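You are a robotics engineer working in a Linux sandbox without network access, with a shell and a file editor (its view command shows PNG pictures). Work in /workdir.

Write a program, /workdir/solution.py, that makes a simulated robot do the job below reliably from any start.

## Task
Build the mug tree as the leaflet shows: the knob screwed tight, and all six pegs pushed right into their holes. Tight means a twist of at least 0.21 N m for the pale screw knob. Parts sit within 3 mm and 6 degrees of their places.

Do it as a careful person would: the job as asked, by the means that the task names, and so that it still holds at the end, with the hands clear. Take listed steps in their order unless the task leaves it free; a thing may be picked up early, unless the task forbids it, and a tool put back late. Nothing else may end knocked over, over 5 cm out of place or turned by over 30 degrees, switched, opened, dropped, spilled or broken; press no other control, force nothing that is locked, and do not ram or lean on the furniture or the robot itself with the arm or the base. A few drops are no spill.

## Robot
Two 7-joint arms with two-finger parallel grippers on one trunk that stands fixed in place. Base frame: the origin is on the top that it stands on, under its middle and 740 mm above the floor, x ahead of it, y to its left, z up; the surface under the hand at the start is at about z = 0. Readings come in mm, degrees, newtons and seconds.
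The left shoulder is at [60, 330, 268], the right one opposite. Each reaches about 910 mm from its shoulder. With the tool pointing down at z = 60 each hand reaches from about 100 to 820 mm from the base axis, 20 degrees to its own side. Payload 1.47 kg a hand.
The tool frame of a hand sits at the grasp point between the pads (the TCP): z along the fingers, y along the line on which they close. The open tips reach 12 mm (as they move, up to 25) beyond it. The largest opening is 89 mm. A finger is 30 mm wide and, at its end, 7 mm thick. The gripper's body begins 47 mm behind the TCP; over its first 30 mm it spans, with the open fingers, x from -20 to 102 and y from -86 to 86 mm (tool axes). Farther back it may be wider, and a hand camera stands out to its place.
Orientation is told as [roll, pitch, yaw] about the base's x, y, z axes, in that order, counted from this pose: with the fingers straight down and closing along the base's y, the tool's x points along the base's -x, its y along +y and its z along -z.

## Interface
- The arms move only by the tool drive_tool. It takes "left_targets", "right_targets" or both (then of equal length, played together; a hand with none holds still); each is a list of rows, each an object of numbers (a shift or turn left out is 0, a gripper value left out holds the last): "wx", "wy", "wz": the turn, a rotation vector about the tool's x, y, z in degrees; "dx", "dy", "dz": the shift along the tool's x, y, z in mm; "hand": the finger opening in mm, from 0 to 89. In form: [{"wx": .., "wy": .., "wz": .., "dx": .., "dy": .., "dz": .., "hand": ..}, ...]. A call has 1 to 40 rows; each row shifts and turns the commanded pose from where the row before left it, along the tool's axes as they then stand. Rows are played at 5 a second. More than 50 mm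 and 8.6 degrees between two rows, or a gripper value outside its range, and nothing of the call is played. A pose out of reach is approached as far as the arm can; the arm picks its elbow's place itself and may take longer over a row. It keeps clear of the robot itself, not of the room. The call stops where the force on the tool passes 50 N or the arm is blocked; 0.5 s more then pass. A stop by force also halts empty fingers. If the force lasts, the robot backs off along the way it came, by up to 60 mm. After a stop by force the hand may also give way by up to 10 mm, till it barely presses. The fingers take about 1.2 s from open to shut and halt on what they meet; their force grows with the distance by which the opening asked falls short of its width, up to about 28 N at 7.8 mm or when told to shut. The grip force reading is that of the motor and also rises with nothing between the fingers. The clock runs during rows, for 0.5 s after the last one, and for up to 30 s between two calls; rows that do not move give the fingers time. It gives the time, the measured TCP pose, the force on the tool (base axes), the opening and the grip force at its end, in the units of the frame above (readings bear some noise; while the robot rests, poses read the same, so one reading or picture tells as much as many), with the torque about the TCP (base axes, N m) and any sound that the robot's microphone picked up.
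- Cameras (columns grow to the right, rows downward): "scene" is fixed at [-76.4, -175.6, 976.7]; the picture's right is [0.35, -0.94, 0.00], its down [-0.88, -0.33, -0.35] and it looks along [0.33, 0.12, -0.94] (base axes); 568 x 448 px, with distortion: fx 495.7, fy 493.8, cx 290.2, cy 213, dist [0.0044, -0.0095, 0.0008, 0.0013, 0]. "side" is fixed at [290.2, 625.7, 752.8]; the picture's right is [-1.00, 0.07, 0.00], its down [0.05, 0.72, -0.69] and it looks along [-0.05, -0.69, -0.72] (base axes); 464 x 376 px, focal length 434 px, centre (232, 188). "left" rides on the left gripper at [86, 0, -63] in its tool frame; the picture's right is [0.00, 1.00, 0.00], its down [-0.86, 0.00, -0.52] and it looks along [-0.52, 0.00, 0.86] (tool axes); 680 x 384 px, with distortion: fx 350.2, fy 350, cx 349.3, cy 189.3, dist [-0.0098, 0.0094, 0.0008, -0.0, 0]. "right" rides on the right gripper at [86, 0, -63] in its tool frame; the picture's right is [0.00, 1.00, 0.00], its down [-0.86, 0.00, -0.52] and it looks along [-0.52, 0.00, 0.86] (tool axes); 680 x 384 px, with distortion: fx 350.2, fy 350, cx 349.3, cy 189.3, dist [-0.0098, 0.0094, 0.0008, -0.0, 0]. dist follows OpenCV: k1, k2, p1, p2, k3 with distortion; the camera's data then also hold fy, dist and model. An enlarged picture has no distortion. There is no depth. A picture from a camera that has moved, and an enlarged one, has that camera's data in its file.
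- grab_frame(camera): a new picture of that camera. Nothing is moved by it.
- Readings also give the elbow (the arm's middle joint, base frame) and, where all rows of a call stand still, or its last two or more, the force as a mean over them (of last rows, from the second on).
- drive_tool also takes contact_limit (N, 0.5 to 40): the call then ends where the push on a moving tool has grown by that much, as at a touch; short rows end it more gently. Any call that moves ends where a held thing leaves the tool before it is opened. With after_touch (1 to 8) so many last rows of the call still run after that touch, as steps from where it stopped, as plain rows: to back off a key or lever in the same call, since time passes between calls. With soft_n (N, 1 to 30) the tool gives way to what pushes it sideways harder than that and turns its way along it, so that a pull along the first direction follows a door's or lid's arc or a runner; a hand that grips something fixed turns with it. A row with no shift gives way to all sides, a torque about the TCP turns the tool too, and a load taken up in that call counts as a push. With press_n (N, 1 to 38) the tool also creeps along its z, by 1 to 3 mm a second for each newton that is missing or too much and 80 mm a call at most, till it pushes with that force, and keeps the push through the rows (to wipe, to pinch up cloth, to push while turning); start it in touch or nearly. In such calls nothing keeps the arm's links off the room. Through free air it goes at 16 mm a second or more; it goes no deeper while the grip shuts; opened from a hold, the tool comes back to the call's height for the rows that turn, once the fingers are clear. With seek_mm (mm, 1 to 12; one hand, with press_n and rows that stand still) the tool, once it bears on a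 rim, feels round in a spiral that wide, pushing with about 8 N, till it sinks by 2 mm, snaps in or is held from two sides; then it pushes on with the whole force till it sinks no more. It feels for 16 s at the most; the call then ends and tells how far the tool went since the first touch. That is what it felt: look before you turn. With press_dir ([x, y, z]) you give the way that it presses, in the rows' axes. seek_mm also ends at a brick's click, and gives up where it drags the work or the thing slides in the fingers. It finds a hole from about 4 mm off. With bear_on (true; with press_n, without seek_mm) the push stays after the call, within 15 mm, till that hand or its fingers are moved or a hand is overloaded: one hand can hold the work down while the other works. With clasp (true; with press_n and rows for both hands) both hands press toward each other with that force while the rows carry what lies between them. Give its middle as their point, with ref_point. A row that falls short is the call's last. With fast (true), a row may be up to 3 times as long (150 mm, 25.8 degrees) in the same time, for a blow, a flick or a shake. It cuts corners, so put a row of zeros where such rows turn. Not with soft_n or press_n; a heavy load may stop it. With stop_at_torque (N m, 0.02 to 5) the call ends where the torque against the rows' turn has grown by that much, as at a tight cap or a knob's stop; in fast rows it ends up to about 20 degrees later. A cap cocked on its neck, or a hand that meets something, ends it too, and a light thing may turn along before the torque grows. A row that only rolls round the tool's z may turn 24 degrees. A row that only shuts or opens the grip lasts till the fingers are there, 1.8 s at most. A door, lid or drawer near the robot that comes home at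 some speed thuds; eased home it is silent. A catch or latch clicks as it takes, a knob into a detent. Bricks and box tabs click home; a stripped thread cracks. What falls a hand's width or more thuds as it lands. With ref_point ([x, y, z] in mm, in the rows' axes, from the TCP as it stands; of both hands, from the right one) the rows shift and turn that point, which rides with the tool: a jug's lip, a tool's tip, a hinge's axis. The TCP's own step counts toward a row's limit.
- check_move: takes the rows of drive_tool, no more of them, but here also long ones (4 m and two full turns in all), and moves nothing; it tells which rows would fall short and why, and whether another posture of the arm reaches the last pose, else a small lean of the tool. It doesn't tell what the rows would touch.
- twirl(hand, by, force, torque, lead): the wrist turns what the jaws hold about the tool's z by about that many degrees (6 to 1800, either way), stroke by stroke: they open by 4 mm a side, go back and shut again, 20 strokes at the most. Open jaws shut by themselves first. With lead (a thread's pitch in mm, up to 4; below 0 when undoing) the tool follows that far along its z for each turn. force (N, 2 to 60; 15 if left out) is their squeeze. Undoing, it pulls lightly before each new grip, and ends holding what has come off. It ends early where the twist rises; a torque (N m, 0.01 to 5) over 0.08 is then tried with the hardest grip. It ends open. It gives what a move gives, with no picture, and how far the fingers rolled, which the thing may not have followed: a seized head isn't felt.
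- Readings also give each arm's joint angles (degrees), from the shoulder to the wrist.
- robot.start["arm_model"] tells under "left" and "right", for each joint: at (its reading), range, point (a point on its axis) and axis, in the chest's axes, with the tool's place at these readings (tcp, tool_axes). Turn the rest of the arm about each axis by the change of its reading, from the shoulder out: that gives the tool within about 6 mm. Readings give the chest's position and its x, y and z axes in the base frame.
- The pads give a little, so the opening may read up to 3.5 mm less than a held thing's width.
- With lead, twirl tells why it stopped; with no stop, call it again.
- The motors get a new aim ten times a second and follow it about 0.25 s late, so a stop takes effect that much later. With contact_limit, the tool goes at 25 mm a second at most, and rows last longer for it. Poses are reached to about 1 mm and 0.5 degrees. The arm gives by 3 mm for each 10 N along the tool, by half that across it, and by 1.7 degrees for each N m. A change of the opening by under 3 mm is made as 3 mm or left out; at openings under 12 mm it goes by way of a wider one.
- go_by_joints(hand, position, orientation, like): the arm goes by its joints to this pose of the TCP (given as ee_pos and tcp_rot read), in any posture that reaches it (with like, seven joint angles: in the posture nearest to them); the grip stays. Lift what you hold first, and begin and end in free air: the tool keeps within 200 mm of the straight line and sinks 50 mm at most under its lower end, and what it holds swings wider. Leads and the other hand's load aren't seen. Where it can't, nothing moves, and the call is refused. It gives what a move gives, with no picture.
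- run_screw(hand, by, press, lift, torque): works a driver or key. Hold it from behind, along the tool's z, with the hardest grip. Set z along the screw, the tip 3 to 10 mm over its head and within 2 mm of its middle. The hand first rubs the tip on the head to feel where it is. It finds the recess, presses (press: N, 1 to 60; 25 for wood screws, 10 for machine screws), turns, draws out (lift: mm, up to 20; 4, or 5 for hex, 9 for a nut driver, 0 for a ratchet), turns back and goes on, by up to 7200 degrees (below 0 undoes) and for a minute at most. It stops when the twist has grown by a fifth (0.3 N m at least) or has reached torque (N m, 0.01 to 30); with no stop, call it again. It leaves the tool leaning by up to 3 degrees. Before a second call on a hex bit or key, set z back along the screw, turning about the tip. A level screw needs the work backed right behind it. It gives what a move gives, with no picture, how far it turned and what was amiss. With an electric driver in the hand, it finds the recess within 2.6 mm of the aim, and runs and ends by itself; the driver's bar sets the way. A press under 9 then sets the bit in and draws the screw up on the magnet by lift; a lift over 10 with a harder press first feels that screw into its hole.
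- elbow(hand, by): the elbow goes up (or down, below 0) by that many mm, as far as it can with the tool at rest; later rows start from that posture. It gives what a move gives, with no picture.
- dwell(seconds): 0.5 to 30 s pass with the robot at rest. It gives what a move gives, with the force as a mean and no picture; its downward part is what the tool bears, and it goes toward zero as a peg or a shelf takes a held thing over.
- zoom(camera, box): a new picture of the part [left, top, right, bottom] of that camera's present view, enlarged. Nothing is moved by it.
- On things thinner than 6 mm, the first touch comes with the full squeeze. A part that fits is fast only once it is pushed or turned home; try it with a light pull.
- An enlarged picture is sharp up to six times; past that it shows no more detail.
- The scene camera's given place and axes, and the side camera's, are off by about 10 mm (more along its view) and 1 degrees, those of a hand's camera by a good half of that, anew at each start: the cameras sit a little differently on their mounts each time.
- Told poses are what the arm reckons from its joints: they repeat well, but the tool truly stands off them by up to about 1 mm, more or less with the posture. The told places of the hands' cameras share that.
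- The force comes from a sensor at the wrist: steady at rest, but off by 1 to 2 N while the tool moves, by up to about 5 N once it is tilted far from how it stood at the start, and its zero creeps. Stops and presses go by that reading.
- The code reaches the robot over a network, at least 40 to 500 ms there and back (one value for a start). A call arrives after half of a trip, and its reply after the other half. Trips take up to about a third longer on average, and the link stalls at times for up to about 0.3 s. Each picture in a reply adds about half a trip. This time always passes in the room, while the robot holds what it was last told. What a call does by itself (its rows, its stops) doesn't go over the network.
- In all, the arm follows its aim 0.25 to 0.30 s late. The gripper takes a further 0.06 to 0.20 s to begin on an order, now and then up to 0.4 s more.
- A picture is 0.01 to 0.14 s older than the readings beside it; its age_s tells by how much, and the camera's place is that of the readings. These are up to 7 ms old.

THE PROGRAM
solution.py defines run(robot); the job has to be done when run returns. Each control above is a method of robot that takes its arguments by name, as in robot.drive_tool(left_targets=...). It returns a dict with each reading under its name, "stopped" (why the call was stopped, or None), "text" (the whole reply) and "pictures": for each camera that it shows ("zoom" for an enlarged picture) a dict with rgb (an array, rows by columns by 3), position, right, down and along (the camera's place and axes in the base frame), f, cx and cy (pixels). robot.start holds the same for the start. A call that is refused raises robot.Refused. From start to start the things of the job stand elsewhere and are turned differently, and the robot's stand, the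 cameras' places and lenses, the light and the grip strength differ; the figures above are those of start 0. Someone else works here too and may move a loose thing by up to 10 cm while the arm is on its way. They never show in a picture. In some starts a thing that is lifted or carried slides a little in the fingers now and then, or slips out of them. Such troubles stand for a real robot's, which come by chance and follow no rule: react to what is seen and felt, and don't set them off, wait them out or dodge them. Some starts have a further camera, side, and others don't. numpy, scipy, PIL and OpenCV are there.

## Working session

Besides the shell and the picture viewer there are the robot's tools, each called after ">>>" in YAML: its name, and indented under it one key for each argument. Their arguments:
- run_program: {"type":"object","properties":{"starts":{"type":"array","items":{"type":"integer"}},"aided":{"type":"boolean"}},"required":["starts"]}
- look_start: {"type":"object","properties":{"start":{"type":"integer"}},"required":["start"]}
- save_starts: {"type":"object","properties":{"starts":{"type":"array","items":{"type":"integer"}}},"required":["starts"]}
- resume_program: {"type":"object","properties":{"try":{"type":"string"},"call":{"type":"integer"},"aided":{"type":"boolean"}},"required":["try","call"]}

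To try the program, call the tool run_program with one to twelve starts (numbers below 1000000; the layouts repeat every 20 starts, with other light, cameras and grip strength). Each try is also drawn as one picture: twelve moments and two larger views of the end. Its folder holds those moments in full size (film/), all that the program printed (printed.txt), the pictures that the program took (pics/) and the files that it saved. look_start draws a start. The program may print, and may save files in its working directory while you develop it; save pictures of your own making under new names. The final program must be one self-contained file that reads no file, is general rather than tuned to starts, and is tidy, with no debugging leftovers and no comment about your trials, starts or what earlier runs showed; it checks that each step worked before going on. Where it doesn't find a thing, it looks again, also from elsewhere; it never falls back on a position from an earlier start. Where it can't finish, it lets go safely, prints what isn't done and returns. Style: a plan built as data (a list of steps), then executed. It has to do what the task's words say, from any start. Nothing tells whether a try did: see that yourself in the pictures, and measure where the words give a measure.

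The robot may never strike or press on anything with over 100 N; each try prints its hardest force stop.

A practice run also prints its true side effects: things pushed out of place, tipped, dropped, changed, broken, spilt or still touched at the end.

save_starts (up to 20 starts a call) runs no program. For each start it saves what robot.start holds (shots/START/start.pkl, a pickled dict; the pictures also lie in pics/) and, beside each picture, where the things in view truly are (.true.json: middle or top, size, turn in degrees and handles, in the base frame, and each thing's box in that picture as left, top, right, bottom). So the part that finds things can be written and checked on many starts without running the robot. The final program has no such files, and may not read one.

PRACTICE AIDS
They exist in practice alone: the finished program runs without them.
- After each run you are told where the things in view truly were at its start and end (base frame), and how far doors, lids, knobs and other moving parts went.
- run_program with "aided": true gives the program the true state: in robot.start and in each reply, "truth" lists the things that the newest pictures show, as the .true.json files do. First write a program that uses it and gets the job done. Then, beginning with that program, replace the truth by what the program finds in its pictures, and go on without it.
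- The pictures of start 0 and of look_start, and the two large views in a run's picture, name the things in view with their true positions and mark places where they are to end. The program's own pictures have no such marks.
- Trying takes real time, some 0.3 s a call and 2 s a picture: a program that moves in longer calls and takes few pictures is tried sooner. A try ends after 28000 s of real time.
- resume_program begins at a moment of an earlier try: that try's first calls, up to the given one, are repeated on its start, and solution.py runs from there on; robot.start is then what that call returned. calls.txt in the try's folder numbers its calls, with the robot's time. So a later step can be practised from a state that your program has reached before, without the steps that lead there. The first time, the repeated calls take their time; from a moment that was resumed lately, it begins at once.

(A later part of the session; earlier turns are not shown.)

```bash
cd /workdir && for r in 105 208 211 231; do echo "== $r"; grep -n "PRESS\|!!!!!\|tight" runs/028_start$r/log.txt | cut -c1-260 | head -60; done
```

```text
== 105
63:  90.1 !!!!! Lost the spacer is not where it was
267: 392.1 ===== knob tight
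269: 392.1    fit#57 tighten_knob>over_knob>measure_tree v[46] ['hub', 'collar', 'knob'] d[ 3.9  7.  -2.5] r[ 0.  0.  0.] -> [ 295.6   60.   197.5] yaw60.2 ag0.86 n252
275: 404.6       PRESS l [ 327.8  111.    46.1] F [-1.6 -1.4 19.7] | knob hand [ 296.    59.2  313.4] F [-0.6  0.3 -0.1] tw-0.00 o 54.8
276: 408.7 r tighten_knob>roll>call4 n15  p[ 296.    59.6  313.8] F[-0.8  0.1 -0.2] tw-0.00 o43.6 J[  31   -5   26  108    3   77 -156]  
277: 408.7       PRESS l [ 329.   111.4   46.6] F [-0.4 -0.6 19.9] | knob hand [ 296.    59.6  313.8] F [-0.8  0.1 -0.2] tw-0.00 o 43.6
278: 413.5 r tighten_knob>roll>call4 n15 {'stop_at_torque': 0.12} p[ 295.8   59.5  312.8] F[-1.3  0.1  2.7] tw0.02 o30.4 J[ 16  -6  40 108   4  77 164]  
279: 413.5       PRESS l [ 329.   111.4   46.6] F [-0.5 -0.7 19.8] | knob hand [ 295.8   59.5  312.8] F [-1.3  0.1  2.7] tw0.02 o 30.4
280: 417.6 r tighten_knob>roll>call4 n15  p[ 296.1   59.6  311.8] F[-0.4  0.6 -0.2] tw0.01 o43.9 J[  33   -5   25  108    2   76 -155]  
281: 417.6       PRESS l [ 329.   111.4   46.6] F [-0.4 -0.6 19.7] | knob hand [ 296.1   59.6  311.8] F [-0.4  0.6 -0.2] tw0.01 o 43.9
282: 421.9 r tighten_knob>roll>call4 n15 {'stop_at_torque': 0.12} p[ 296.    59.4  311. ] F[-1.6  0.  -0.1] tw0.03 o31.4 J[ 18  -6  39 109   4  76 164]  
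283: 421.9       PRESS l [ 329.   111.5   46.5] F [-0.4 -0.4 19.7] | knob hand [ 296.    59.4  311. ] F [-1.6  0.  -0.1] tw0.03 o 31.4
284: 426.3 r tighten_knob>roll>call4 n15  p[ 296.    59.8  310.7] F[-0.6  0.3 -0.7] tw-0.01 o43.6 J[  34   -5   24  108    2   76 -155]  
285: 426.3       PRESS l [ 329.   111.5   46.5] F [-0.6 -0.4 19.4] | knob hand [ 296.    59.8  310.7] F [-0.6  0.3 -0.7] tw-0.01 o 43.6
286: 431.5 r tighten_knob>roll>call4 n15 {'stop_at_torque': 0.12} p[ 295.7   59.3  309.8] F[-2.   0.2  1.4] tw-0.02 o30.7 J[ 19  -6  38 109   4  76 154]  
287: 431.5       PRESS l [ 329.   111.5   46.5] F [-0.7 -0.6 19.7] | knob hand [ 295.7   59.3  309.8] F [-2.   0.2  1.4] tw-0.02 o 30.7
288: 435.6 r tighten_knob>roll>call4 n15  p[ 295.6   59.2  309.5] F[-0.6 -0.3 -0.1] tw0.00 o43.6 J[  34   -5   24  109    2   76 -155]  
289: 435.6       PRESS l [ 329.   111.5   46.5] F [-0.5 -0.9 19.5] | knob hand [ 295.6   59.2  309.5] F [-0.6 -0.3 -0.1] tw0.00 o 43.6
290: 440.0 r tighten_knob>roll>call4 n15 {'stop_at_torque': 0.12} p[ 295.6   59.7  308.7] F[-3.4  0.2  2.1] tw0.01 o31.4 J[ 20  -6  37 109   4  76 154]  
291: 440.0       PRESS l [ 328.9  111.5   46.5] F [-0.8 -0.3 19.8] | knob hand [ 295.6   59.7  308.7] F [-3.4  0.2  2.1] tw0.01 o 31.4
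292: 443.9 r tighten_knob>roll>call4 n15  p[ 295.5   59.4  308.3] F[-0.8  0.  -0.2] tw0.01 o43.6 J[  34   -5   23  109    2   76 -155]  
293: 443.9       PRESS l [ 329.   111.5   46.5] F [-0.7 -0.5 19.9] | knob hand [ 295.5   59.4  308.3] F [-0.8  0.  -0.2] tw0.01 o 43.6
294: 448.2 r tighten_knob>roll>call4 n15 {'stop_at_torque': 0.12} p[ 295.5   59.3  307.3] F[-1.  -0.1  2.5] tw0.02 o30.4 J[ 20  -6  37 109   4  76 154]  
295: 448.2       PRESS l [ 329.   111.5   46.5] F [-0.8 -0.4 19.8] | knob hand [ 295.5   59.3  307.3] F [-1.  -0.1  2.5] tw0.02 o 30.4
296: 452.4 r tighten_knob>roll>call4 n15  p[ 296.2   59.4  306.5] F[-0.9 -0.2 -0.2] tw-0.01 o43.9 J[  34   -5   23  109    2   76 -155]  
297: 452.4       PRESS l [ 329.   111.5   46.5] F [-0.8 -0.4 20.2] | knob hand [ 296.2   59.4  306.5] F [-0.9 -0.2 -0.2] tw-0.01 o 43.9
298: 457.6 r tighten_knob>roll>call4 n15 {'stop_at_torque': 0.12} p[ 295.6   59.5  305.7] F[-3.7 -0.9  1.2] tw0.01 o30.7 J[ 20  -6  37 110   4  75 154]  
299: 457.6       PRESS l [ 328.9  111.7   46.5] F [-0.8 -0.1 19.8] | knob hand [ 295.6   59.5  305.7] F [-3.7 -0.9  1.2] tw0.01 o 30.7
300: 461.7 r tighten_knob>roll>call4 n15  p[ 295.9   59.5  305.3] F[-0.6 -0.1 -0.3] tw-0.00 o43.2 J[  35   -5   23  109    2   75 -155]  
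301: 461.7       PRESS l [ 328.9  111.7   46.5] F [-0.8  0.  19.8] | knob hand [ 295.9   59.5  305.3] F [-0.6 -0.1 -0.3] tw-0.00 o 43.2
302: 463.9 r tighten_knob>roll>call4 n15 {'stop_at_torque': 0.12} p[ 295.7   59.3  305.2] F[-1.1 -0.3 -0.5] tw-0.02 o30.4 J[  33   -5   24  110    2   75 -116] STOP stopped in row 5 (right hand): the torque grew by the amount asked; the commanded pose is  
303: 463.9       PRESS l [ 328.9  111.7   46.5] F [-0.9  0.  19.6] | knob hand [ 295.7   59.3  305.2] F [-1.1 -0.3 -0.5] tw-0.02 o 30.4
305: 465.6       PRESS l [ 328.9  111.7   46.5] F [-0.8  0.  19.9] | knob hand [ 295.5   59.3  305.5] F [-0.5 -0.2 -0.2] tw0.00 o 43.9
307: 467.8       PRESS l [ 328.9  111.7   46.5] F [-0.8  0.  19.8] | knob hand [ 295.5   59.3  305.6] F [-0.9 -0.1 -0.3] tw0.12 o 30.4
309: 469.3       PRESS l [ 328.9  111.7   46.5] F [-1.   0.1 19.9] | knob hand [ 295.4   59.3  305.6] F [-0.2  0.2 -0.2] tw0.35 o 30.4
311: 470.8       PRESS l [ 328.9  111.7   46.5] F [-0.8  0.1 19.8] | knob hand [ 295.4   59.3  305.6] F [-0.9 -0.3 -0.1] tw0.33 o 30.7
313: 472.3       PRESS l [ 328.9  111.7   46.5] F [-0.8  0.  19.8] | knob hand [ 295.7   59.3  305.6] F [-0.8  0.2 -0.2] tw0.28 o 31.4
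315: 473.9       PRESS l [ 328.9  111.7   46.4] F [-0.8 -0.1 19.5] | knob hand [ 295.6   59.3  305.5] F [-0.7 -0.2 -0.3] tw0.15 o 31.4
317: 475.4       PRESS l [ 328.9  111.7   46.4] F [-0.8  0.  19.5] | knob hand [ 295.4   59.3  305.5] F [-1.  -0.3  0. ] tw0.09 o 30.7
319: 476.9       PRESS l [ 328.9  111.7   46.4] F [-0.9  0.2 19.6] | knob hand [ 295.3   59.3  305.5] F [-2.6 -0.1 -0.3] tw0.12 o 30.0
321: 478.4       PRESS l [ 328.9  111.7   46.4] F [-0.8 -0.1 19.5] | knob hand [ 295.9   59.2  305.5] F [-1.  -0.5 -0.2] tw0.33 o 30.7
323: 479.9       PRESS l [ 328.9  111.7   46.4] F [-0.8  0.1 19.7] | knob hand [ 295.5   59.3  305.4] F [-1.1 -0.3 -0.1] tw0.28 o 31.4
325: 481.2       PRESS l [ 328.9  111.7   46.4] F [-0.9  0.  19.7] | knob hand [ 295.4   59.3  305.5] F [-0.8  0.  -0.1] tw0.01 o 54.8
327: 482.5       PRESS l [ 328.9  111.7   46.4] F [-0.8  0.1 20. ] | knob hand [ 295.9   58.5  375. ] F [-0.9 -0.2 -0.3] tw-0.01 o 54.5
331: 483.8       PRESS l [ 326.2  111.8   58. ] F [ 0.9 -0.3  0.2] | knob hand [ 296.2   58.8  375.1] F [-0.7  0.2 -0.5] tw-0.02 o 54.8
== 208
27:  44.1 !!!!! Lost the hub is not where it was
279: 364.0 ===== knob tight
281: 364.0    fit#65 tighten_knob>over_knob>measure_tree v[48] ['hub', 'collar', 'knob'] d[ 1.7  1.1 -2.2] r[ 0.  0.  0.] -> [ 384.4   55.3  197.8] yaw-100.3 ag0.86 n274
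287: 377.6       PRESS r [ 415.6    6.9   45.1] F [-3.5 -0.5 17.9] | knob hand [ 383.4   56.   315.6] F [-0.1  0.2 -0.1] tw-0.01 o 54.7
288: 382.5 l tighten_knob>roll>call4 n15  p[ 383.2   55.9  316. ] F[ 0.   0.   0.1] tw-0.01 o43.6 J[ -9 -16  43 114  11  78 156]  
289: 382.5       PRESS r [ 419.7    1.3   42.5] F [-2.4 -9.  21.5] | knob hand [ 383.2   55.9  316. ] F [ 0.   0.   0.1] tw-0.01 o 43.6
290: 387.9 l tighten_knob>roll>call4 n15 {'stop_at_torque': 0.12} p[ 383.1   56.4  314.9] F[-1.3  2.8  3.8] tw0.03 o30.8 J[  27  -11   12  114    2   77 -156]  
291: 387.9       PRESS r [ 420.4    1.1   39.5] F [ 2.3 -5.  10.9] | knob hand [ 383.1   56.4  314.9] F [-1.3  2.8  3.8] tw0.03 o 30.8
292: 391.2 l tighten_knob>roll>call4 n15  p[ 382.7   56.5  314. ] F[-1.1  2.  -0.4] tw-0.01 o44.8 J[  23  -11   15  114    3   77 -106] STOP stopped in row 4 (right hand): the held thing left the tool; the commanded pose is now the 
293: 391.2       PRESS r [ 418.3    4.1   35.2] F [-2.3 -5.5 19.8] | knob hand [ 382.7   56.5  314. ] F [-1.1  2.  -0.4] tw-0.01 o 44.8
294: 392.5 l tighten_knob>roll>call4 n4 {'stop_at_torque': 0.12} p[ 382.5   56.3  315.3] F[-1.1  1.9 -0.4] tw-0.00 o31.1 J[  23  -11   15  114    3   77 -106] STOP stopped in row 1 (right hand): the held thing left the tool; the commanded pose is now the 
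295: 392.5       PRESS r [ 419.1    2.1   35.9] F [-2.1 -8.8 18.1] | knob hand [ 382.5   56.3  315.3] F [-1.1  1.9 -0.4] tw-0.00 o 31.1
296: 396.8 l tighten_knob>roll>call4 n13  p[ 382.5   56.1  315.6] F[ 0.   0.1  0. ] tw-0.01 o43.6 J[ -4 -15  39 114  10  77 159]  
297: 396.8       PRESS r [ 419.1    2.2   33.5] F [-4.1 -9.2 24.9] | knob hand [ 382.5   56.1  315.6] F [ 0.   0.1  0. ] tw-0.01 o 43.6
298: 399.0 l tighten_knob>roll>call4 n15 {'stop_at_torque': 0.12} p[ 382.2   57.4  316.3] F[-1.4  1.7  0.2] tw0.02 o30.4 J[ -4 -15  38 114  10  78 159] STOP stopped in row 1 (right hand): the held thing left the tool; the commanded pose is now the 
299: 399.0       PRESS r [ 418.8    5.1   29.7] F [-0.4 -2.6 14.9] | knob hand [ 382.2   57.4  316.3] F [-1.4  1.7  0.2] tw0.02 o 30.4
300: 400.9 l tighten_knob>roll>call4 n1  p[ 382.4   56.9  316.4] F[-0.2  0.1  0.1] tw-0.00 o43.9 J[ -4 -15  39 114  10  78 159]  
301: 400.9       PRESS r [ 417.6    5.2   27.7] F [ 0.9 -1.4  9.5] | knob hand [ 382.4   56.9  316.4] F [-0.2  0.1  0.1] tw-0.00 o 43.9
302: 403.1 l tighten_knob>roll>call4 n15 {'stop_at_torque': 0.12} p[ 380.4   56.8  317.6] F[-1.9  1.  -0.1] tw0.03 o30.4 J[  2 -14  34 114   8  78 114] STOP stopped in row 4 (right hand): the held thing left the tool; the commanded pose is now the 
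303: 403.1       PRESS r [ 420.1    3.6   30.7] F [ 0.5 -5.9 17.7] | knob hand [ 380.4   56.8  317.6] F [-1.9  1.  -0.1] tw0.03 o 30.4
304: 405.3 l tighten_knob>roll>call4 n4  p[ 382.1   57.3  317.9] F[ 2.7  0.8 -0.6] tw-0.07 o44.8 J[ -4 -14  38 114  10  78 162] STOP stopped in row 4 (right hand): the held thing left the tool; the commanded pose is now the 
305: 405.3       PRESS r [ 418.5    3.9   30.6] F [-1.6 -6.2 18.6] | knob hand [ 382.1   57.3  317.9] F [ 2.7  0.8 -0.6] tw-0.07 o 44.8
306: 410.2 l tighten_knob>roll>call4 n16 {'stop_at_torque': 0.12} p[ 381.6   55.9  316.5] F[-0.8 -2.3  1. ] tw0.03 o0.0 J[  31  -11    8  114    2   77 -161]  
307: 410.2       PRESS r [ 414.3    5.7   25.4] F [-1.6 -0.6  6.4] | knob hand [ 381.6   55.9  316.5] F [-0.8 -2.3  1. ] tw0.03 o 0.0
308: 415.0 l tighten_knob>roll>call4 n16  p[ 382.3   56.9  316.3] F[ 0.   0.3  0. ] tw-0.00 o43.6 J[ -1 -14  36 114   9  78 163]  
309: 415.0       PRESS r [ 414.8    6.7   25.6] F [-1.5  0.   7.4] | knob hand [ 382.3   56.9  316.3] F [ 0.   0.3  0. ] tw-0.00 o 43.6
310: 419.8 l tighten_knob>roll>call4 n16 {'stop_at_torque': 0.12} p[ 382.7   57.8  314.7] F[ 0.1 -0.3  0.1] tw0.00 o0.0 J[  32  -11    7  114    2   77 -161]  
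311: 419.8       PRESS r [ 414.8    6.7   25.6] F [-1.4  0.1  7.6] | knob hand [ 382.7   57.8  314.7] F [ 0.1 -0.3  0.1] tw0.00 o 0.0
312: 424.3 l tighten_knob>roll>call4 n15  p[ 382.2   57.7  314.3] F[-0.3  0.1  0.3] tw-0.00 o44.5 J[ -2 -14  37 114   9  78 153]  
313: 424.3       PRESS r [ 414.8    6.7   25.6] F [-1.4  0.   7.5] | knob hand [ 382.2   57.7  314.3] F [-0.3  0.1  0.3] tw-0.00 o 44.5
314: 428.9 l tighten_knob>roll>call4 n15 {'stop_at_torque': 0.12} p[ 382.5   57.1  313.2] F[ 0.  -0.3  0.1] tw-0.01 o0.0 J[  31  -11    8  114    2   77 -161]  
315: 428.9       PRESS r [ 414.8    6.7   25.6] F [-1.6  0.   7.7] | knob hand [ 382.5   57.1  313.2] F [ 0.  -0.3  0.1] tw-0.01 o 0.0
316: 433.6 l tighten_knob>roll>call4 n16  p[ 382.2   56.9  313.7] F[-0.2 -0.2  0. ] tw-0.01 o43.9 J[  0 -14  36 114   9  77 164]  
317: 433.6       PRESS r [ 414.9    6.9   25.7] F [-1.4  0.7  7.5] | knob hand [ 382.2   56.9  313.7] F [-0.2 -0.2  0. ] tw-0.01 o 43.9
318: 438.4 l tighten_knob>roll>call4 n16 {'stop_at_torque': 0.12} p[ 382.3   57.5  312.2] F[-0.4  0.   0.2] tw-0.00 o0.0 J[  32  -11    7  115    2   76 -161]  
319: 438.4       PRESS r [ 414.9    6.9   25.7] F [-1.5  0.4  7.4] | knob hand [ 382.3   57.5  312.2] F [-0.4  0.   0.2] tw-0.00 o 0.0
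320: 443.0 l tighten_knob>roll>call4 n15  p[ 381.3   56.5  312.2] F[ 0.2  0.   0.5] tw-0.00 o43.6 J[ -1 -14  37 115   9  77 154]  
321: 443.0       PRESS r [ 414.9    6.9   25.7] F [-1.4  0.4  7.6] | knob hand [ 381.3   56.5  312.2] F [ 0.2  0.   0.5] tw-0.00 o 43.6
322: 447.6 l tighten_knob>roll>call4 n15 {'stop_at_torque': 0.12} p[ 382.2   57.3  310.6] F[ 0.  0.  0.] tw0.00 o0.0 J[  31  -11    8  115    2   76 -161]  
323: 447.6       PRESS r [ 414.9    6.9   25.7] F [-1.5  0.2  7.9] | knob hand [ 382.2   57.3  310.6] F [ 0.  0.  0.] tw0.00 o 0.0
324: 451.9 l tighten_knob>roll>call4 n15  p[ 382.    57.1  310.1] F[ 0.   0.  -0.2] tw-0.00 o43.9 J[  1 -14  35 115   9  77 154]  
325: 451.9       PRESS r [ 414.8    6.9   25.7] F [-1.3  0.4  7.3] | knob hand [ 382.    57.1  310.1] F [ 0.   0.  -0.2] tw-0.00 o 43.9
326: 456.5 l tighten_knob>roll>call4 n15 {'stop_at_torque': 0.12} p[ 382.7   57.   308.6] F[ 0.2 -0.1  0. ] tw0.00 o0.0 J[  32  -11    7  115    2   76 -161]  
327: 456.5       PRESS r [ 414.8    6.9   25.7] F [-1.6  0.   7.9] | knob hand [ 382.7   57.   308.6] F [ 0.2 -0.1  0. ] tw0.00 o 0.0
328: 461.1 l tighten_knob>roll>call4 n15  p[ 382.1   57.3  309.6] F[ 0.4  0.4  0. ] tw-0.00 o43.2 J[ -1 -14  36 115   9  77 153]  
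329: 461.1       PRESS r [ 414.8    6.9   25.7] F [-1.2  0.7  6.8] | knob hand [ 382.1   57.3  309.6] F [ 0.4  0.4  0. ] tw-0.00 o 43.2
330: 465.5 l tighten_knob>roll>call4 n15 {'stop_at_torque': 0.12} p[ 382.1   57.3  307.9] F[-0.1  0.1  0.2] tw-0.01 o0.0 J[  31  -11    8  116    2   76 -161]  
331: 465.5       PRESS r [ 414.8    6.9   25.7] F [-1.6  0.2  7.9] | knob hand [ 382.1   57.3  307.9] F [-0.1  0.1  0.2] tw-0.01 o 0.0
332: 470.1 l tighten_knob>roll>call4 n15  p[ 381.9   56.5  307.7] F[ 0.  -0.3  0. ] tw-0.01 o43.9 J[  1 -14  35 115   9  76 154]  
333: 470.1       PRESS r [ 414.8    6.9   25.7] F [-1.5  0.1  7.8] | knob hand [ 381.9   56.5  307.7] F [ 0.  -0.3  0. ] tw-0.01 o 43.9
334: 474.6 l tighten_knob>roll>call4 n15 {'stop_at_torque': 0.12} p[ 382.3   57.6  306.9] F[ 0.2  0.1 -0.1] tw0.00 o0.0 J[  32  -11    7  116    2   76 -161]  
335: 474.6       PRESS r [ 414.8    6.9   25.7] F [-1.5  0.5  7.7] | knob hand [ 382.3   57.6  306.9] F [ 0.2  0.1 -0.1] tw0.00 o 0.0
336: 474.6 !!!!! Trouble the knob does not get tight
338: 476.3       PRESS r [ 414.8    6.9   25.7] F [-1.6  0.4  7.8] | knob hand [ 382.8   56.7  306. ] F [ 0.  -0.3  0.1] tw0.01 o 54.4
340: 477.7       PRESS r [ 414.8    6.9   25.7] F [-1.6  0.2  8.2] | knob hand [ 382.8   57.9  376.4] F [ 0.   0.  -0.1] tw0.00 o 54.4
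344: 479.1       PRESS r [ 412.7    5.1   40. ] F [-1.2 -0.2 -0.3] | knob hand [ 382.8   57.7  376. ] F [ 0.2 -0.3 -0.1] tw0.01 o 54.4
357: 499.9 !!!!! Lost something is in the way to the knob
381: 535.0    fit#69 tighten_knob>over_knob>measure_tree v[58] ['hub', 'collar', 'knob'] d[-0.4  0.9  2.8] r[ 0.  0.  0.] -> [ 360.9   87.7  202.8] yaw-100.3 ag0.89 n262
387: 549.0       PRESS r [ 424.1   53.5   42.9] F [-1.4  0.7 16.3] | knob hand [ 361.5   87.2  307.1] F [-0.2 -0.4  0.2] tw0.00 o 54.4
388: 552.0 l tighten_knob>roll>call4 n7  p[ 361.7   87.5  307.1] F[-0.1 -0.4  0. ] tw-0.01 o43.6 J[-41 -45  57 120  36  89 161]  
== 211
153: 202.1 !!!!! NoWay the left arm finds no way
155: 202.1 !!!!! NoWay the left arm finds no way
158: 202.1 !!!!! NoWay the left arm finds no way
162: 202.1 !!!!! NoWay the left arm finds no way
249: 362.4 ===== knob tight
251: 362.4    fit#54 tighten_knob>over_knob>measure_tree v[38] ['hub', 'collar', 'knob'] d[-0.7  0.8 -2.2] r[ 0.  0.  0.] -> [ 193.3   76.   197.8] yaw-0.6 ag0.85 n255
257: 378.1       PRESS l [ 247.1  106.8   45.9] F [-0.4  3.3 21. ] | knob hand [ 192.9   75.6  314.2] F [ 0.   0.3  0.3] tw-0.00 o 54.3
258: 379.9 r tighten_knob>roll>call4 n15  p[ 192.8   75.6  314.3] F[ 0.   0.2  0.2] tw0.01 o43.5 J[ 20 -15  46 113  11  78 159] STOP stopped in row 1 (left hand): the held thing left the tool; the commanded pose is now the  
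259: 379.9       PRESS l [ 248.9  107.8   46.1] F [  0.9   2.5  21.4] | knob hand [ 192.8   75.6  314.3] F [ 0.   0.2  0.2] tw0.01 o 43.5
260: 382.2 r tighten_knob>roll>call4 n1 {'stop_at_torque': 0.12} p[ 193.3   75.5  314.4] F[ 2.3 -0.1  0.7] tw-0.01 o31.2 J[ 20 -15  46 113  11  78 159]  
261: 382.2       PRESS l [ 248.9  107.8   46. ] F [  1.5   2.5  21.5] | knob hand [ 193.3   75.5  314.4] F [ 2.3 -0.1  0.7] tw-0.01 o 31.2
262: 386.3 r tighten_knob>roll>call4 n15  p[ 193.    75.3  313.9] F[ 0.   0.2  0.4] tw-0.00 o43.5 J[  53  -11   17  114    3   77 -155]  
263: 386.3       PRESS l [ 248.9  107.7   46. ] F [  0.8   3.6  20. ] | knob hand [ 193.    75.3  313.9] F [ 0.   0.2  0.4] tw-0.00 o 43.5
264: 391.7 r tighten_knob>roll>call4 n15 {'stop_at_torque': 0.12} p[ 193.4   75.1  312.9] F[ 0.6 -3.   0.9] tw0.03 o30.3 J[ 18 -16  47 113  12  78 158]  
265: 391.7       PRESS l [ 248.9  107.7   46. ] F [  0.8   3.6  20.2] | knob hand [ 193.4   75.1  312.9] F [ 0.6 -3.   0.9] tw0.03 o 30.3
266: 396.1 r tighten_knob>roll>call4 n15  p[ 192.7   75.9  313.2] F[ 0.4  0.   0.3] tw0.00 o44.1 J[  52  -11   18  114    4   76 -155]  
267: 396.1       PRESS l [ 248.9  107.6   46. ] F [  0.7   3.5  20.2] | knob hand [ 192.7   75.9  313.2] F [ 0.4  0.   0.3] tw0.00 o 44.1
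268: 401.1 r tighten_knob>roll>call4 n15 {'stop_at_torque': 0.12} p[ 193.2   75.3  311.9] F[ 0.7  0.3  0.4] tw-0.01 o30.9 J[ 20 -15  46 114  11  77 159]  
269: 401.1       PRESS l [ 248.8  107.6   46. ] F [  0.6   3.4  20.1] | knob hand [ 193.2   75.3  311.9] F [ 0.7  0.3  0.4] tw-0.01 o 30.9
270: 405.4 r tighten_knob>roll>call4 n15  p[ 193.1   75.4  311.2] F[ 0.2  0.5  0.2] tw0.01 o44.4 J[  53  -11   17  114    3   76 -154]  
271: 405.4       PRESS l [ 248.8  107.6   46. ] F [  0.6   3.2  19.9] | knob hand [ 193.1   75.4  311.2] F [ 0.2  0.5  0.2] tw0.01 o 44.4
272: 410.4 r tighten_knob>roll>call4 n15 {'stop_at_torque': 0.12} p[ 193.    75.2  310.1] F[-0.2 -4.5  0.8] tw0.03 o31.2 J[ 21 -15  45 114  11  77 159]  
273: 410.4       PRESS l [ 248.8  107.6   46. ] F [  0.6   3.2  20.2] | knob hand [ 193.    75.2  310.1] F [-0.2 -4.5  0.8] tw0.03 o 31.2
274: 415.3 r tighten_knob>roll>call4 n15  p[ 192.6   75.9  310.3] F[ 0.   0.   0.6] tw-0.00 o43.5 J[  53  -11   17  114    3   76 -154]  
275: 415.3       PRESS l [ 248.7  107.5   46. ] F [  0.5   3.3  20.5] | knob hand [ 192.6   75.9  310.3] F [ 0.   0.   0.6] tw-0.00 o 43.5
276: 421.0 r tighten_knob>roll>call4 n15 {'stop_at_torque': 0.12} p[ 193.    75.4  309. ] F[ 0.7  0.8  0.5] tw0.02 o30.3 J[ 21 -15  45 114  11  77 159]  
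277: 421.0       PRESS l [ 248.7  107.5   46. ] F [  0.6   3.2  20.3] | knob hand [ 193.    75.4  309. ] F [ 0.7  0.8  0.5] tw0.02 o 30.3
278: 425.4 r tighten_knob>roll>call4 n15  p[ 193.    75.4  308.1] F[ 0.1 -0.1  0. ] tw0.01 o44.1 J[  54  -11   17  115    3   76 -154]  
279: 425.4       PRESS l [ 248.7  107.5   46. ] F [  0.6   2.9  20.2] | knob hand [ 193.    75.4  308.1] F [ 0.1 -0.1  0. ] tw0.01 o 44.1
280: 430.0 r tighten_knob>roll>call4 n15 {'stop_at_torque': 0.12} p[ 192.9   75.2  307.4] F[ 1.2 -3.   0.8] tw0.01 o30.9 J[ 22 -15  44 115  10  76 159]  
281: 430.0       PRESS l [ 248.7  107.5   46. ] F [  0.6   3.   20.3] | knob hand [ 192.9   75.2  307.4] F [ 1.2 -3.   0.8] tw0.01 o 30.9
282: 434.3 r tighten_knob>roll>call4 n15  p[ 192.7   75.7  307.6] F[ 0.1  0.3  0.2] tw-0.00 o43.2 J[  54  -11   17  115    3   76 -154]  
283: 434.3       PRESS l [ 248.7  107.5   46. ] F [  0.5   2.8  20.3] | knob hand [ 192.7   75.7  307.6] F [ 0.1  0.3  0.2] tw-0.00 o 43.2
284: 440.3 r tighten_knob>roll>call4 n15 {'stop_at_torque': 0.12} p[ 192.4   76.2  306.2] F[ 1.   2.6  0.3] tw-0.07 o30.9 J[ 25 -14  42 115  10  76 140] STOP stopped in row 15 (right hand): the torque grew by the amount asked; the commanded pose is 
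285: 440.3       PRESS l [ 248.7  107.4   46. ] F [  0.6   2.9  20.4] | knob hand [ 192.4   76.2  306.2] F [ 1.   2.6  0.3] tw-0.07 o 30.9
287: 442.6       PRESS l [ 248.7  107.4   46. ] F [  0.4   3.   20.6] | knob hand [ 193.3   75.   306. ] F [ 0.   0.1 -0.1] tw0.01 o 44.4
289: 445.0       PRESS l [ 248.7  107.4   46. ] F [  0.4   2.7  20.3] | knob hand [ 193.    75.   306.3] F [ 0.1 -0.3  0.2] tw0.13 o 30.3
291: 446.7       PRESS l [ 248.7  107.4   46. ] F [  0.5   2.7  20.3] | knob hand [ 192.9   75.   306.3] F [-0.1 -0.3  0.3] tw0.18 o 30.0
293: 448.4       PRESS l [ 248.7  107.4   46. ] F [  0.6   2.6  20.4] | knob hand [ 193.    74.9  306.3] F [ 0.4  0.7  0.1] tw0.26 o 30.0
295: 450.2       PRESS l [ 248.7  107.4   46. ] F [  0.4   2.4  20.2] | knob hand [ 192.8   75.   306.3] F [ 0.3 -0.4  0.3] tw0.30 o 30.3
297: 451.9       PRESS l [ 248.7  107.4   46. ] F [  0.5   2.6  20.4] | knob hand [ 192.4   74.9  306.2] F [ 0.2  0.8  0.2] tw0.38 o 30.3
299: 453.7       PRESS l [ 248.7  107.4   46. ] F [  0.5   2.6  20.2] | knob hand [ 192.4   75.   306.2] F [ 0.1  0.1 -0.1] tw0.42 o 30.9
301: 455.4       PRESS l [ 248.7  107.3   46. ] F [  0.5   2.6  20.3] | knob hand [ 192.4   75.   306.2] F [ 0.3  0.   0.1] tw0.00 o 55.2
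303: 456.9       PRESS l [ 248.7  107.3   46. ] F [  0.4   2.4  20.4] | knob hand [ 192.4   74.8  376.5] F [ 0.   0.2  0.1] tw-0.02 o 55.2
307: 458.7       PRESS l [ 245.5  106.7   58.4] F [ 0.1 -1.3  3.1] | knob hand [ 192.5   74.9  376.2] F [ 0.3  0.2 -0.2] tw0.00 o 55.2
== 231
35:  57.2 !!!!! Slipped the hub slipped out of the fingers
154: 237.0 !!!!! Misjudged the hub's holes lie otherwise than it seemed
206: 291.6 !!!!! NoWay the left arm finds no way
209: 291.6 !!!!! NoWay the left arm finds no way
211: 291.6 !!!!! NoWay the left arm finds no way
301: 440.4 ===== knob tight
303: 440.4    fit#61 tighten_knob>over_knob>measure_tree v[50] ['hub', 'collar', 'knob'] d[ 0.3  1.5 -2. ] r[ 0.  0.  0.] -> [ 194.7   80.   198. ] yaw-40.9 ag0.88 n264
309: 455.0       PRESS l [ 247.8  109.9   45.7] F [-2.  -0.6 20.3] | knob hand [ 194.4   79.8  314.2] F [-0.3  0.1  0. ] tw-0.01 o 54.5
310: 459.2 r tighten_knob>roll>call4 n16  p[ 194.4   79.6  314. ] F[-0.3  0.1  0. ] tw-0.02 o43.7 J[  39  -11   30  113    5   77 -157]  ['head pan, tilt: [2.2, 66.8]']
311: 459.2       PRESS l [ 249.2  110.1   46.4] F [-0.9  2.4 21.5] | knob hand [ 194.4   79.6  314. ] F [-0.3  0.1  0. ] tw-0.02 o 43.7
312: 464.6 r tighten_knob>roll>call4 n16 {'stop_at_torque': 0.12} p[ 194.4   79.1  313.5] F[-1.1 -1.2  4. ] tw0.00 o30.8 J[-16 -39  66 111  35  88 148]  ['head pan, tilt: [2.2, 66.8]']
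313: 464.6       PRESS l [ 249.2  110.1   46.4] F [-0.9  2.1 21.4] | knob hand [ 194.4   79.1  313.5] F [-1.1 -1.2  4. ] tw0.00 o 30.8
314: 469.7 r tighten_knob>roll>call4 n16  p[ 194.8   79.4  313. ] F[-0.3  0.1  0.3] tw-0.01 o43.9 J[  40  -11   30  113    5   76 -157]  ['head pan, tilt: [2.2, 66.8]']
315: 469.7       PRESS l [ 249.2  110.1   46.4] F [-0.9  2.4 21.7] | knob hand [ 194.8   79.4  313. ] F [-0.3  0.1  0.3] tw-0.01 o 43.9
316: 475.5 r tighten_knob>roll>call4 n16 {'stop_at_torque': 0.12} p[ 194.3   79.4  312.1] F[-0.7 -0.8  4.2] tw0.03 o30.4 J[-16 -38  66 111  34  87 149]  ['head pan, tilt: [2.2, 66.8]']
317: 475.5       PRESS l [ 249.2  110.    46.4] F [-1.3  1.9 20.8] | knob hand [ 194.3   79.4  312.1] F [-0.7 -0.8  4.2] tw0.03 o 30.4
318: 480.4 r tighten_knob>roll>call4 n16  p[ 194.6   79.5  310.9] F[-0.5  0.2  0.2] tw-0.01 o43.9 J[  40  -11   29  114    5   76 -157]  ['head pan, tilt: [2.2, 66.8]']
319: 480.4       PRESS l [ 249.2  110.    46.4] F [-1.1  1.8 20.7] | knob hand [ 194.6   79.5  310.9] F [-0.5  0.2  0.2] tw-0.01 o 43.9
320: 485.9 r tighten_knob>roll>call4 n16 {'stop_at_torque': 0.12} p[ 194.4   79.2  310.4] F[-1.1 -1.4  4.3] tw-0.03 o30.4 J[-15 -37  66 111  33  86 150]  ['head pan, tilt: [2.2, 66.8]']
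321: 485.9       PRESS l [ 249.2  110.    46.4] F [-1.2  2.  21.2] | knob hand [ 194.4   79.2  310.4] F [-1.1 -1.4  4.3] tw-0.03 o 30.4
322: 490.9 r tighten_knob>roll>call4 n16  p[ 194.7   79.3  309.5] F[-0.3  0.2  0.4] tw-0.02 o43.9 J[  40  -11   29  114    5   76 -157]  ['head pan, tilt: [2.2, 66.8]']
323: 490.9       PRESS l [ 249.2  110.    46.4] F [-1.1  2.  20.9] | knob hand [ 194.7   79.3  309.5] F [-0.3  0.2  0.4] tw-0.02 o 43.9
324: 496.3 r tighten_knob>roll>call4 n16 {'stop_at_torque': 0.12} p[ 194.2   79.3  309. ] F[-0.9 -1.2  4.3] tw0.02 o29.9 J[-14 -36  66 112  32  86 150]  ['head pan, tilt: [2.2, 66.8]']
325: 496.3       PRESS l [ 249.2  110.    46.4] F [-1.   1.8 20.6] | knob hand [ 194.2   79.3  309. ] F [-0.9 -1.2  4.3] tw0.02 o 29.9
326: 501.2 r tighten_knob>roll>call4 n16  p[ 193.9   79.1  307.6] F[-0.3  0.2  0.2] tw-0.02 o43.9 J[  41  -11   29  114    5   75 -157]  ['head pan, tilt: [2.2, 66.8]']
327: 501.2       PRESS l [ 249.2  110.    46.4] F [-1.1  1.7 20.6] | knob hand [ 193.9   79.1  307.6] F [-0.3  0.2  0.2] tw-0.02 o 43.9
328: 506.7 r tighten_knob>roll>call4 n16 {'stop_at_torque': 0.12} p[ 194.1   79.3  307.2] F[-0.8 -1.8  3.3] tw0.01 o29.9 J[-13 -35  66 112  32  84 151]  ['head pan, tilt: [2.2, 66.8]']
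329: 506.7       PRESS l [ 249.2  110.    46.4] F [-1.1  1.8 20.8] | knob hand [ 194.1   79.3  307.2] F [-0.8 -1.8  3.3] tw0.01 o 29.9
330: 511.1 r tighten_knob>roll>call4 n16  p[ 194.7   79.5  307. ] F[ 0.   0.1  0.4] tw-0.02 o43.9 J[  41  -11   28  114    5   76 -157]  ['head pan, tilt: [2.2, 66.8]']
331: 511.1       PRESS l [ 249.2  110.    46.4] F [-1.1  1.8 20.8] | knob hand [ 194.7   79.5  307. ] F [ 0.   0.1  0.4] tw-0.02 o 43.9
332: 516.4 r tighten_knob>roll>call4 n16 {'stop_at_torque': 0.12} p[ 193.9   79.3  306.2] F[-0.5 -0.9  0.7] tw-0.14 o29.9 J[  6 -19  57 114  16  78  77] STOP stopped in row 13 (right hand): the torque grew by the amount asked; the commanded pose is ['head pan,
333: 516.4       PRESS l [ 249.2  109.9   46.4] F [-1.   1.5 20.6] | knob hand [ 193.9   79.3  306.2] F [-0.5 -0.9  0.7] tw-0.14 o 29.9
335: 518.8       PRESS l [ 249.2  109.9   46.4] F [-1.1  1.6 20.6] | knob hand [ 194.    79.1  306.2] F [-0.4  0.1  0.2] tw-0.01 o 43.9
337: 521.0       PRESS l [ 249.2  109.9   46.4] F [-1.1  1.6 20.6] | knob hand [ 194.3   79.1  306.5] F [ 0.5  0.1  0.1] tw0.19 o 29.9
339: 522.6       PRESS l [ 249.2  109.9   46.4] F [-1.1  1.6 20.6] | knob hand [ 194.3   79.1  306.5] F [ 0.2  0.2  0.3] tw0.28 o 29.9
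341: 524.1       PRESS l [ 249.3  109.9   46.4] F [-1.   1.6 20.7] | knob hand [ 194.4   79.2  306.5] F [ 0.5 -0.1  0.1] tw0.37 o 30.4
343: 525.7       PRESS l [ 249.3  109.9   46.4] F [-1.   1.5 20.6] | knob hand [ 194.4   79.2  306.6] F [ 0.2 -0.2  0.1] tw0.44 o 30.4
345: 527.3       PRESS l [ 249.4  109.9   46.4] F [-0.8  1.2 20.5] | knob hand [ 194.3   79.2  306.6] F [-0.4  0.1  0.2] tw-0.02 o 55.2
347: 528.7       PRESS l [ 249.4  109.9   46.4] F [-0.9  1.3 20.5] | knob hand [ 193.4   79.9  376.4] F [-0.5  0.2  0.2] tw-0.01 o 55.2
351: 530.1       PRESS l [ 246.4  110.2   58.8] F [ 0.3  0.   0.2] | knob hand [ 193.7   79.8  376.2] F [-0.3  0.1  0.1] tw-0.01 o 55.2
```

```bash
cd /workdir && sed -n '279,292p;380,400p' runs/028_start208/log.txt | cut -c1-330; grep -n "TRUE" runs/028_start*/log.txt | cut -c1-250; sed -n '268,275p' runs/028_start105/log.txt | cut -c1-300;  sed -n '250,258p' runs/028_start211/log.txt | cut -c1-300
```

```text
 364.0 ===== knob tight
 364.0 PIC 48 left over_knob>look>call4 [('foot',383,56,141,-95,0),('hub',383,56,123,-162,0),('hub',383,56,225,-102,0),('spacer',383,56,174,-8,0),('collar',383,56,260,28,0),('knob',383,56,300,14,0)]
 364.0    fit#65 tighten_knob>over_knob>measure_tree v[48] ['hub', 'collar', 'knob'] d[ 1.7  1.1 -2.2] r[ 0.  0.  0.] -> [ 384.4   55.3  197.8] yaw-100.3 ag0.86 n274
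 365.4 l steer>move>call4 n1  p[ 383.6   56.1  315.8] F[-0.1  0.1 -0.2] tw-0.01 o54.7 J[  25  -11   14  114    3   77 -156]  
 370.6 r go>travel>call4 n14  p[433.6 -29.6 112.9] F[-1.4 -0.1 -0.7] tw-0.02 o59.9 J[   6   15   21  124   39   52   59]  
 374.2 r steer>move>call4 n3 {'contact_limit': 5} p[ 414.    6.   55.] F[-1.2  0.3 -0.5] tw-0.03 o59.9 J[  10   23   23  125   42   41   58]  
 375.8 r steer>move>call4 n5 {'contact_limit': 4} p[ 413.2    6.1   47.1] F[-0.9 -0.1  0.1] tw-0.04 o60.5 J[  10   24   23  125   42   40   56] STOP stopped in row 5 (right hand): the force on the tool changed by as much as was asked; the  
 377.6 r press_foot>bear_down>call4 n2 {'press_n': 20.0, 'press_dir': [0.58, 0.0, 0.82], 'bear_on': True} p[ 415.6    6.9   45.1] F[-3.5 -0.5 17.9] tw-0.28 o64.8 J[  10   25   23  124   42   41   57]  
 377.6       PRESS r [ 415.6    6.9   45.1] F [-3.5 -0.5 17.9] | knob hand [ 383.4   56.   315.6] F [-0.1  0.2 -0.1] tw-0.01 o 54.7
 382.5 l tighten_knob>roll>call4 n15  p[ 383.2   55.9  316. ] F[ 0.   0.   0.1] tw-0.01 o43.6 J[ -9 -16  43 114  11  78 156]  
 382.5       PRESS r [ 419.7    1.3   42.5] F [-2.4 -9.  21.5] | knob hand [ 383.2   55.9  316. ] F [ 0.   0.   0.1] tw-0.01 o 43.6
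 387.9 l tighten_knob>roll>call4 n15 {'stop_at_torque': 0.12} p[ 383.1   56.4  314.9] F[-1.3  2.8  3.8] tw0.03 o30.8 J[  27  -11   12  114    2   77 -156]  
 387.9       PRESS r [ 420.4    1.1   39.5] F [ 2.3 -5.  10.9] | knob hand [ 383.1   56.4  314.9] F [-1.3  2.8  3.8] tw0.03 o 30.8
 391.2 l tighten_knob>roll>call4 n15  p[ 382.7   56.5  314. ] F[-1.1  2.  -0.4] tw-0.01 o44.8 J[  23  -11   15  114    3   77 -106] STOP stopped in row 4 (right hand): the held thing left the tool; the commanded pose is now the 
 535.0 PIC 58 left over_knob>look>call4 [('foot',361,88,141,-75,0),('hub',360,88,123,-155,0),('hub',360,88,225,-105,0),('spacer',360,88,174,-5,0),('collar',360,88,260,24,0),('knob',361,88,299,-63,0)]
 535.0    fit#69 tighten_knob>over_knob>measure_tree v[58] ['hub', 'collar', 'knob'] d[-0.4  0.9  2.8] r[ 0.  0.  0.] -> [ 360.9   87.7  202.8] yaw-100.3 ag0.89 n262
 536.4 l steer>move>call4 n1  p[ 361.6   87.2  307. ] F[ 0.  -0.4  0.2] tw0.00 o54.4 J[-11 -25  41 122  17  78  39]  
 542.0 r go>travel>call4 n16  p[ 478.3   19.4   78.3] F[-1.5  0.   0.4] tw-0.03 o59.6 J[  29   64  -18   62   60  113 -144]  
 545.6 r steer>move>call4 n3 {'contact_limit': 5} p[ 422.3   52.2   51.8] F[-1.4 -0.3  0.1] tw-0.04 o59.6 J[  37   58  -18   77   62  105 -149]  
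 547.2 r steer>move>call4 n5 {'contact_limit': 4} p[ 422.7   52.8   42.9] F[-2.  -0.1  0.9] tw-0.01 o59.6 J[  37   60  -18   76   61  104 -149] STOP stopped in row 5 (right hand): the force on the tool changed by as much as was asked; the  
 549.0 r press_foot>bear_down>call4 n2 {'press_n': 20.0, 'press_dir': [-0.93, -0.0, 0.38], 'bear_on': True} p[ 424.1   53.5   42.9] F[-1.4  0.7 16.3] tw-0.49 o56.9 J[  36   60  -17   75   61  105 -149]  
 549.0       PRESS r [ 424.1   53.5   42.9] F [-1.4  0.7 16.3] | knob hand [ 361.5   87.2  307.1] F [-0.2 -0.4  0.2] tw0.00 o 54.4
 552.0 l tighten_knob>roll>call4 n7  p[ 361.7   87.5  307.1] F[-0.1 -0.4  0. ] tw-0.01 o43.6 J[-41 -45  57 120  36  89 161]  
 552.0       PRESS r [ 423.7   54.9   42.4] F [-2.  -1.3 20.6] | knob hand [ 361.7   87.5  307.1] F [-0.1 -0.4  0. ] tw-0.01 o 43.6
 557.2 l tighten_knob>roll>call4 n16 {'stop_at_torque': 0.12} p[ 361.7   88.   305.2] F[-1.5  1.8  1.1] tw0.03 o30.8 J[  26  -18   11  122    4   76 -159]  
 557.2       PRESS r [ 423.6   55.    42.5] F [-2.4 -0.8 20. ] | knob hand [ 361.7   88.   305.2] F [-1.5  1.8  1.1] tw0.03 o 30.8
 561.5 l tighten_knob>roll>call4 n16  p[ 361.3   87.9  305.6] F[-0.1 -0.4  0.1] tw0.00 o43.9 J[-39 -42  56 120  34  87 153]  
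 561.5       PRESS r [ 423.6   55.    42.5] F [-2.4 -0.6 19.9] | knob hand [ 361.3   87.9  305.6] F [-0.1 -0.4  0.1] tw0.00 o 43.9
 567.5 l tighten_knob>roll>call4 n16 {'stop_at_torque': 0.12} p[ 361.5   87.6  303.9] F[-1.1  2.1  0.5] tw0.02 o30.1 J[  26  -18   11  123    4   75 -159]  
 567.5       PRESS r [ 423.3   55.2   42.6] F [-2.6 -0.6 19.8] | knob hand [ 361.5   87.6  303.9] F [-1.1  2.1  0.5] tw0.02 o 30.1
 571.9 l tighten_knob>roll>call4 n16  p[ 361.6   87.7  304.1] F[-0.2 -0.4  0.1] tw0.01 o43.9 J[-39 -42  56 120  34  87 153]  
 571.9       PRESS r [ 423.3   55.2   42.5] F [-2.5 -0.6 19.9] | knob hand [ 361.6   87.7  304.1] F [-0.2 -0.4  0.1] tw0.01 o 43.9
 577.2 l tighten_knob>roll>call4 n16 {'stop_at_torque': 0.12} p[ 361.4   87.4  302.5] F[-1.7  2.4  1.1] tw0.03 o30.8 J[  26  -18   11  123    4   75 -159]  
 577.2       PRESS r [ 423.6   55.2   42.4] F [-1.8  0.1 19.4] | knob hand [ 361.4   87.4  302.5] F [-1.7  2.4  1.1] tw0.03 o 30.8
 581.6 l tighten_knob>roll>call4 n16  p[ 361.6   87.4  302.7] F[-0.2 -0.7  0.4] tw-0.00 o43.6 J[-38 -42  56 121  34  86 154]  
runs/028_start105/log.txt:329: 482.5 TRUE [('foot', [295.0, 59.0, 140.0], -110.0)] thought [ 295.6   60.     0. ]
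runs/028_start208/log.txt:342: 477.7 TRUE [('foot', [361.0, 88.0, 141.0], -75.0)] thought [ 384.4   55.3    0. ]
runs/028_start208/log.txt:437: 617.9 TRUE [('foot', [361.0, 89.0, 140.0], -75.0)] thought [ 360.9   87.7    0. ]
runs/028_start211/log.txt:305: 456.9 TRUE [('foot', [194.0, 75.0, 141.0], -175.0)] thought [ 193.3   76.     0. ]
runs/028_start231/log.txt:349: 528.7 TRUE [('foot', [194.0, 79.0, 140.0], -175.0)] thought [ 194.7   80.     0. ]
 392.1 PIC 46 right over_knob>look>call4 [('foot',295,59,141,-110,0),('hub',296,59,123,-129,0),('hub',295,59,225,-69,0),('spacer',295,59,174,-105,0),('collar',295,59,260,59,0),('knob',295,59,301,-71,0)]
 392.1    fit#57 tighten_knob>over_knob>measure_tree v[46] ['hub', 'collar', 'knob'] d[ 3.9  7.  -2.5] r[ 0.  0.  0.] -> [ 295.6   60.   197.5] yaw60.2 ag0.86 n252
 393.5 r steer>move>call4 n1  p[ 295.9   59.3  313.3] F[-0.8  0.1 -0.2] tw-0.01 o54.8 J[ 14  -6  42 108   5  77 153]  
 397.9 l go>travel>call4 n11  p[ 349.9  153.5  106.6] F[ 0.6 -0.3  0.4] tw-0.02 o59.7 J[ 14   0  -6 144  45  64  37]  
 401.4 l steer>move>call4 n3 {'contact_limit': 5} p[ 325.3  112.6   55.2] F[ 0.8 -0.1  0.1] tw-0.00 o59.7 J[ 18   6  -1 148  56  54  32]  
 403.0 l steer>move>call4 n5 {'contact_limit': 4} p[ 326.   112.1   47.2] F[ 0.8 -0.1  0.2] tw-0.02 o59.7 J[ 18   8  -1 147  57  53  31] STOP stopped in row 4 (left hand): the force on the tool changed by as much as was asked; the c 
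 404.6 l press_foot>bear_down>call4 n2 {'press_n': 20.0, 'press_dir': [0.68, -0.0, 0.73], 'bear_on': True} p[ 327.8  111.    46.1] F[-1.6 -1.4 19.7] tw0.34 o62.0 J[ 18   9  -1 146  57  53  31]  
 404.6       PRESS l [ 327.8  111.    46.1] F [-1.6 -1.4 19.7] | knob hand [ 296.    59.2  313.4] F [-0.6  0.3 -0.1] tw-0.00 o 54.8
 362.4 PIC 38 right over_knob>look>call4 [('foot',194,75,141,-175,0),('hub',194,75,123,-61,0),('hub',194,75,225,-2,0),('spacer',194,75,174,119,0),('collar',194,75,260,0,0),('knob',194,75,301,-96,0)]
 362.4    fit#54 tighten_knob>over_knob>measure_tree v[38] ['hub', 'collar', 'knob'] d[-0.7  0.8 -2.2] r[ 0.  0.  0.] -> [ 193.3   76.   197.8] yaw-0.6 ag0.85 n255
 364.3 r steer>move>call4 n1  p[ 193.    75.6  314.3] F[ 0.1  0.2  0.4] tw-0.00 o54.3 J[ 20 -15  46 113  11  78 159]  
 370.6 l go>travel>call4 n18  p[ 286.5  129.8  106.1] F[ 0.4 -1.3  3.1] tw0.05 o60.3 J[ -3   2  23 141  32  71  30]  
 374.3 l steer>move>call4 n3 {'contact_limit': 5} p[ 245.7  106.5   55.9] F[ 0.1 -1.2  3.2] tw0.05 o60.3 J[   0    6   26  148   38   59   27]  
 376.1 l steer>move>call4 n5 {'contact_limit': 4} p[ 246.2  106.6   46.7] F[ 0.5 -1.3  4.1] tw0.07 o60.3 J[   1    8   26  148   38   58   27] STOP stopped in row 4 (left hand): the force on the tool changed by as much as was asked; the c 
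 378.1 l press_foot>bear_down>call4 n2 {'press_n': 20.0, 'press_dir': [0.68, -0.0, 0.73], 'bear_on': True} p[ 247.1  106.8   45.9] F[-0.4  3.3 21. ] tw-0.02 o62.1 J[   1    8   26  148   38   57   26]  
 378.1       PRESS l [ 247.1  106.8   45.9] F [-0.4  3.3 21. ] | knob hand [ 192.9   75.6  314.2] F [ 0.   0.3  0.3] tw-0.00 o 54.3
 379.9 r tighten_knob>roll>call4 n15  p[ 192.8   75.6  314.3] F[ 0.   0.2  0.2] tw0.01 o43.5 J[ 20 -15  46 113  11  78 159] STOP stopped in row 1 (left hand): the held thing left the tool; the commanded pose is now the  
```

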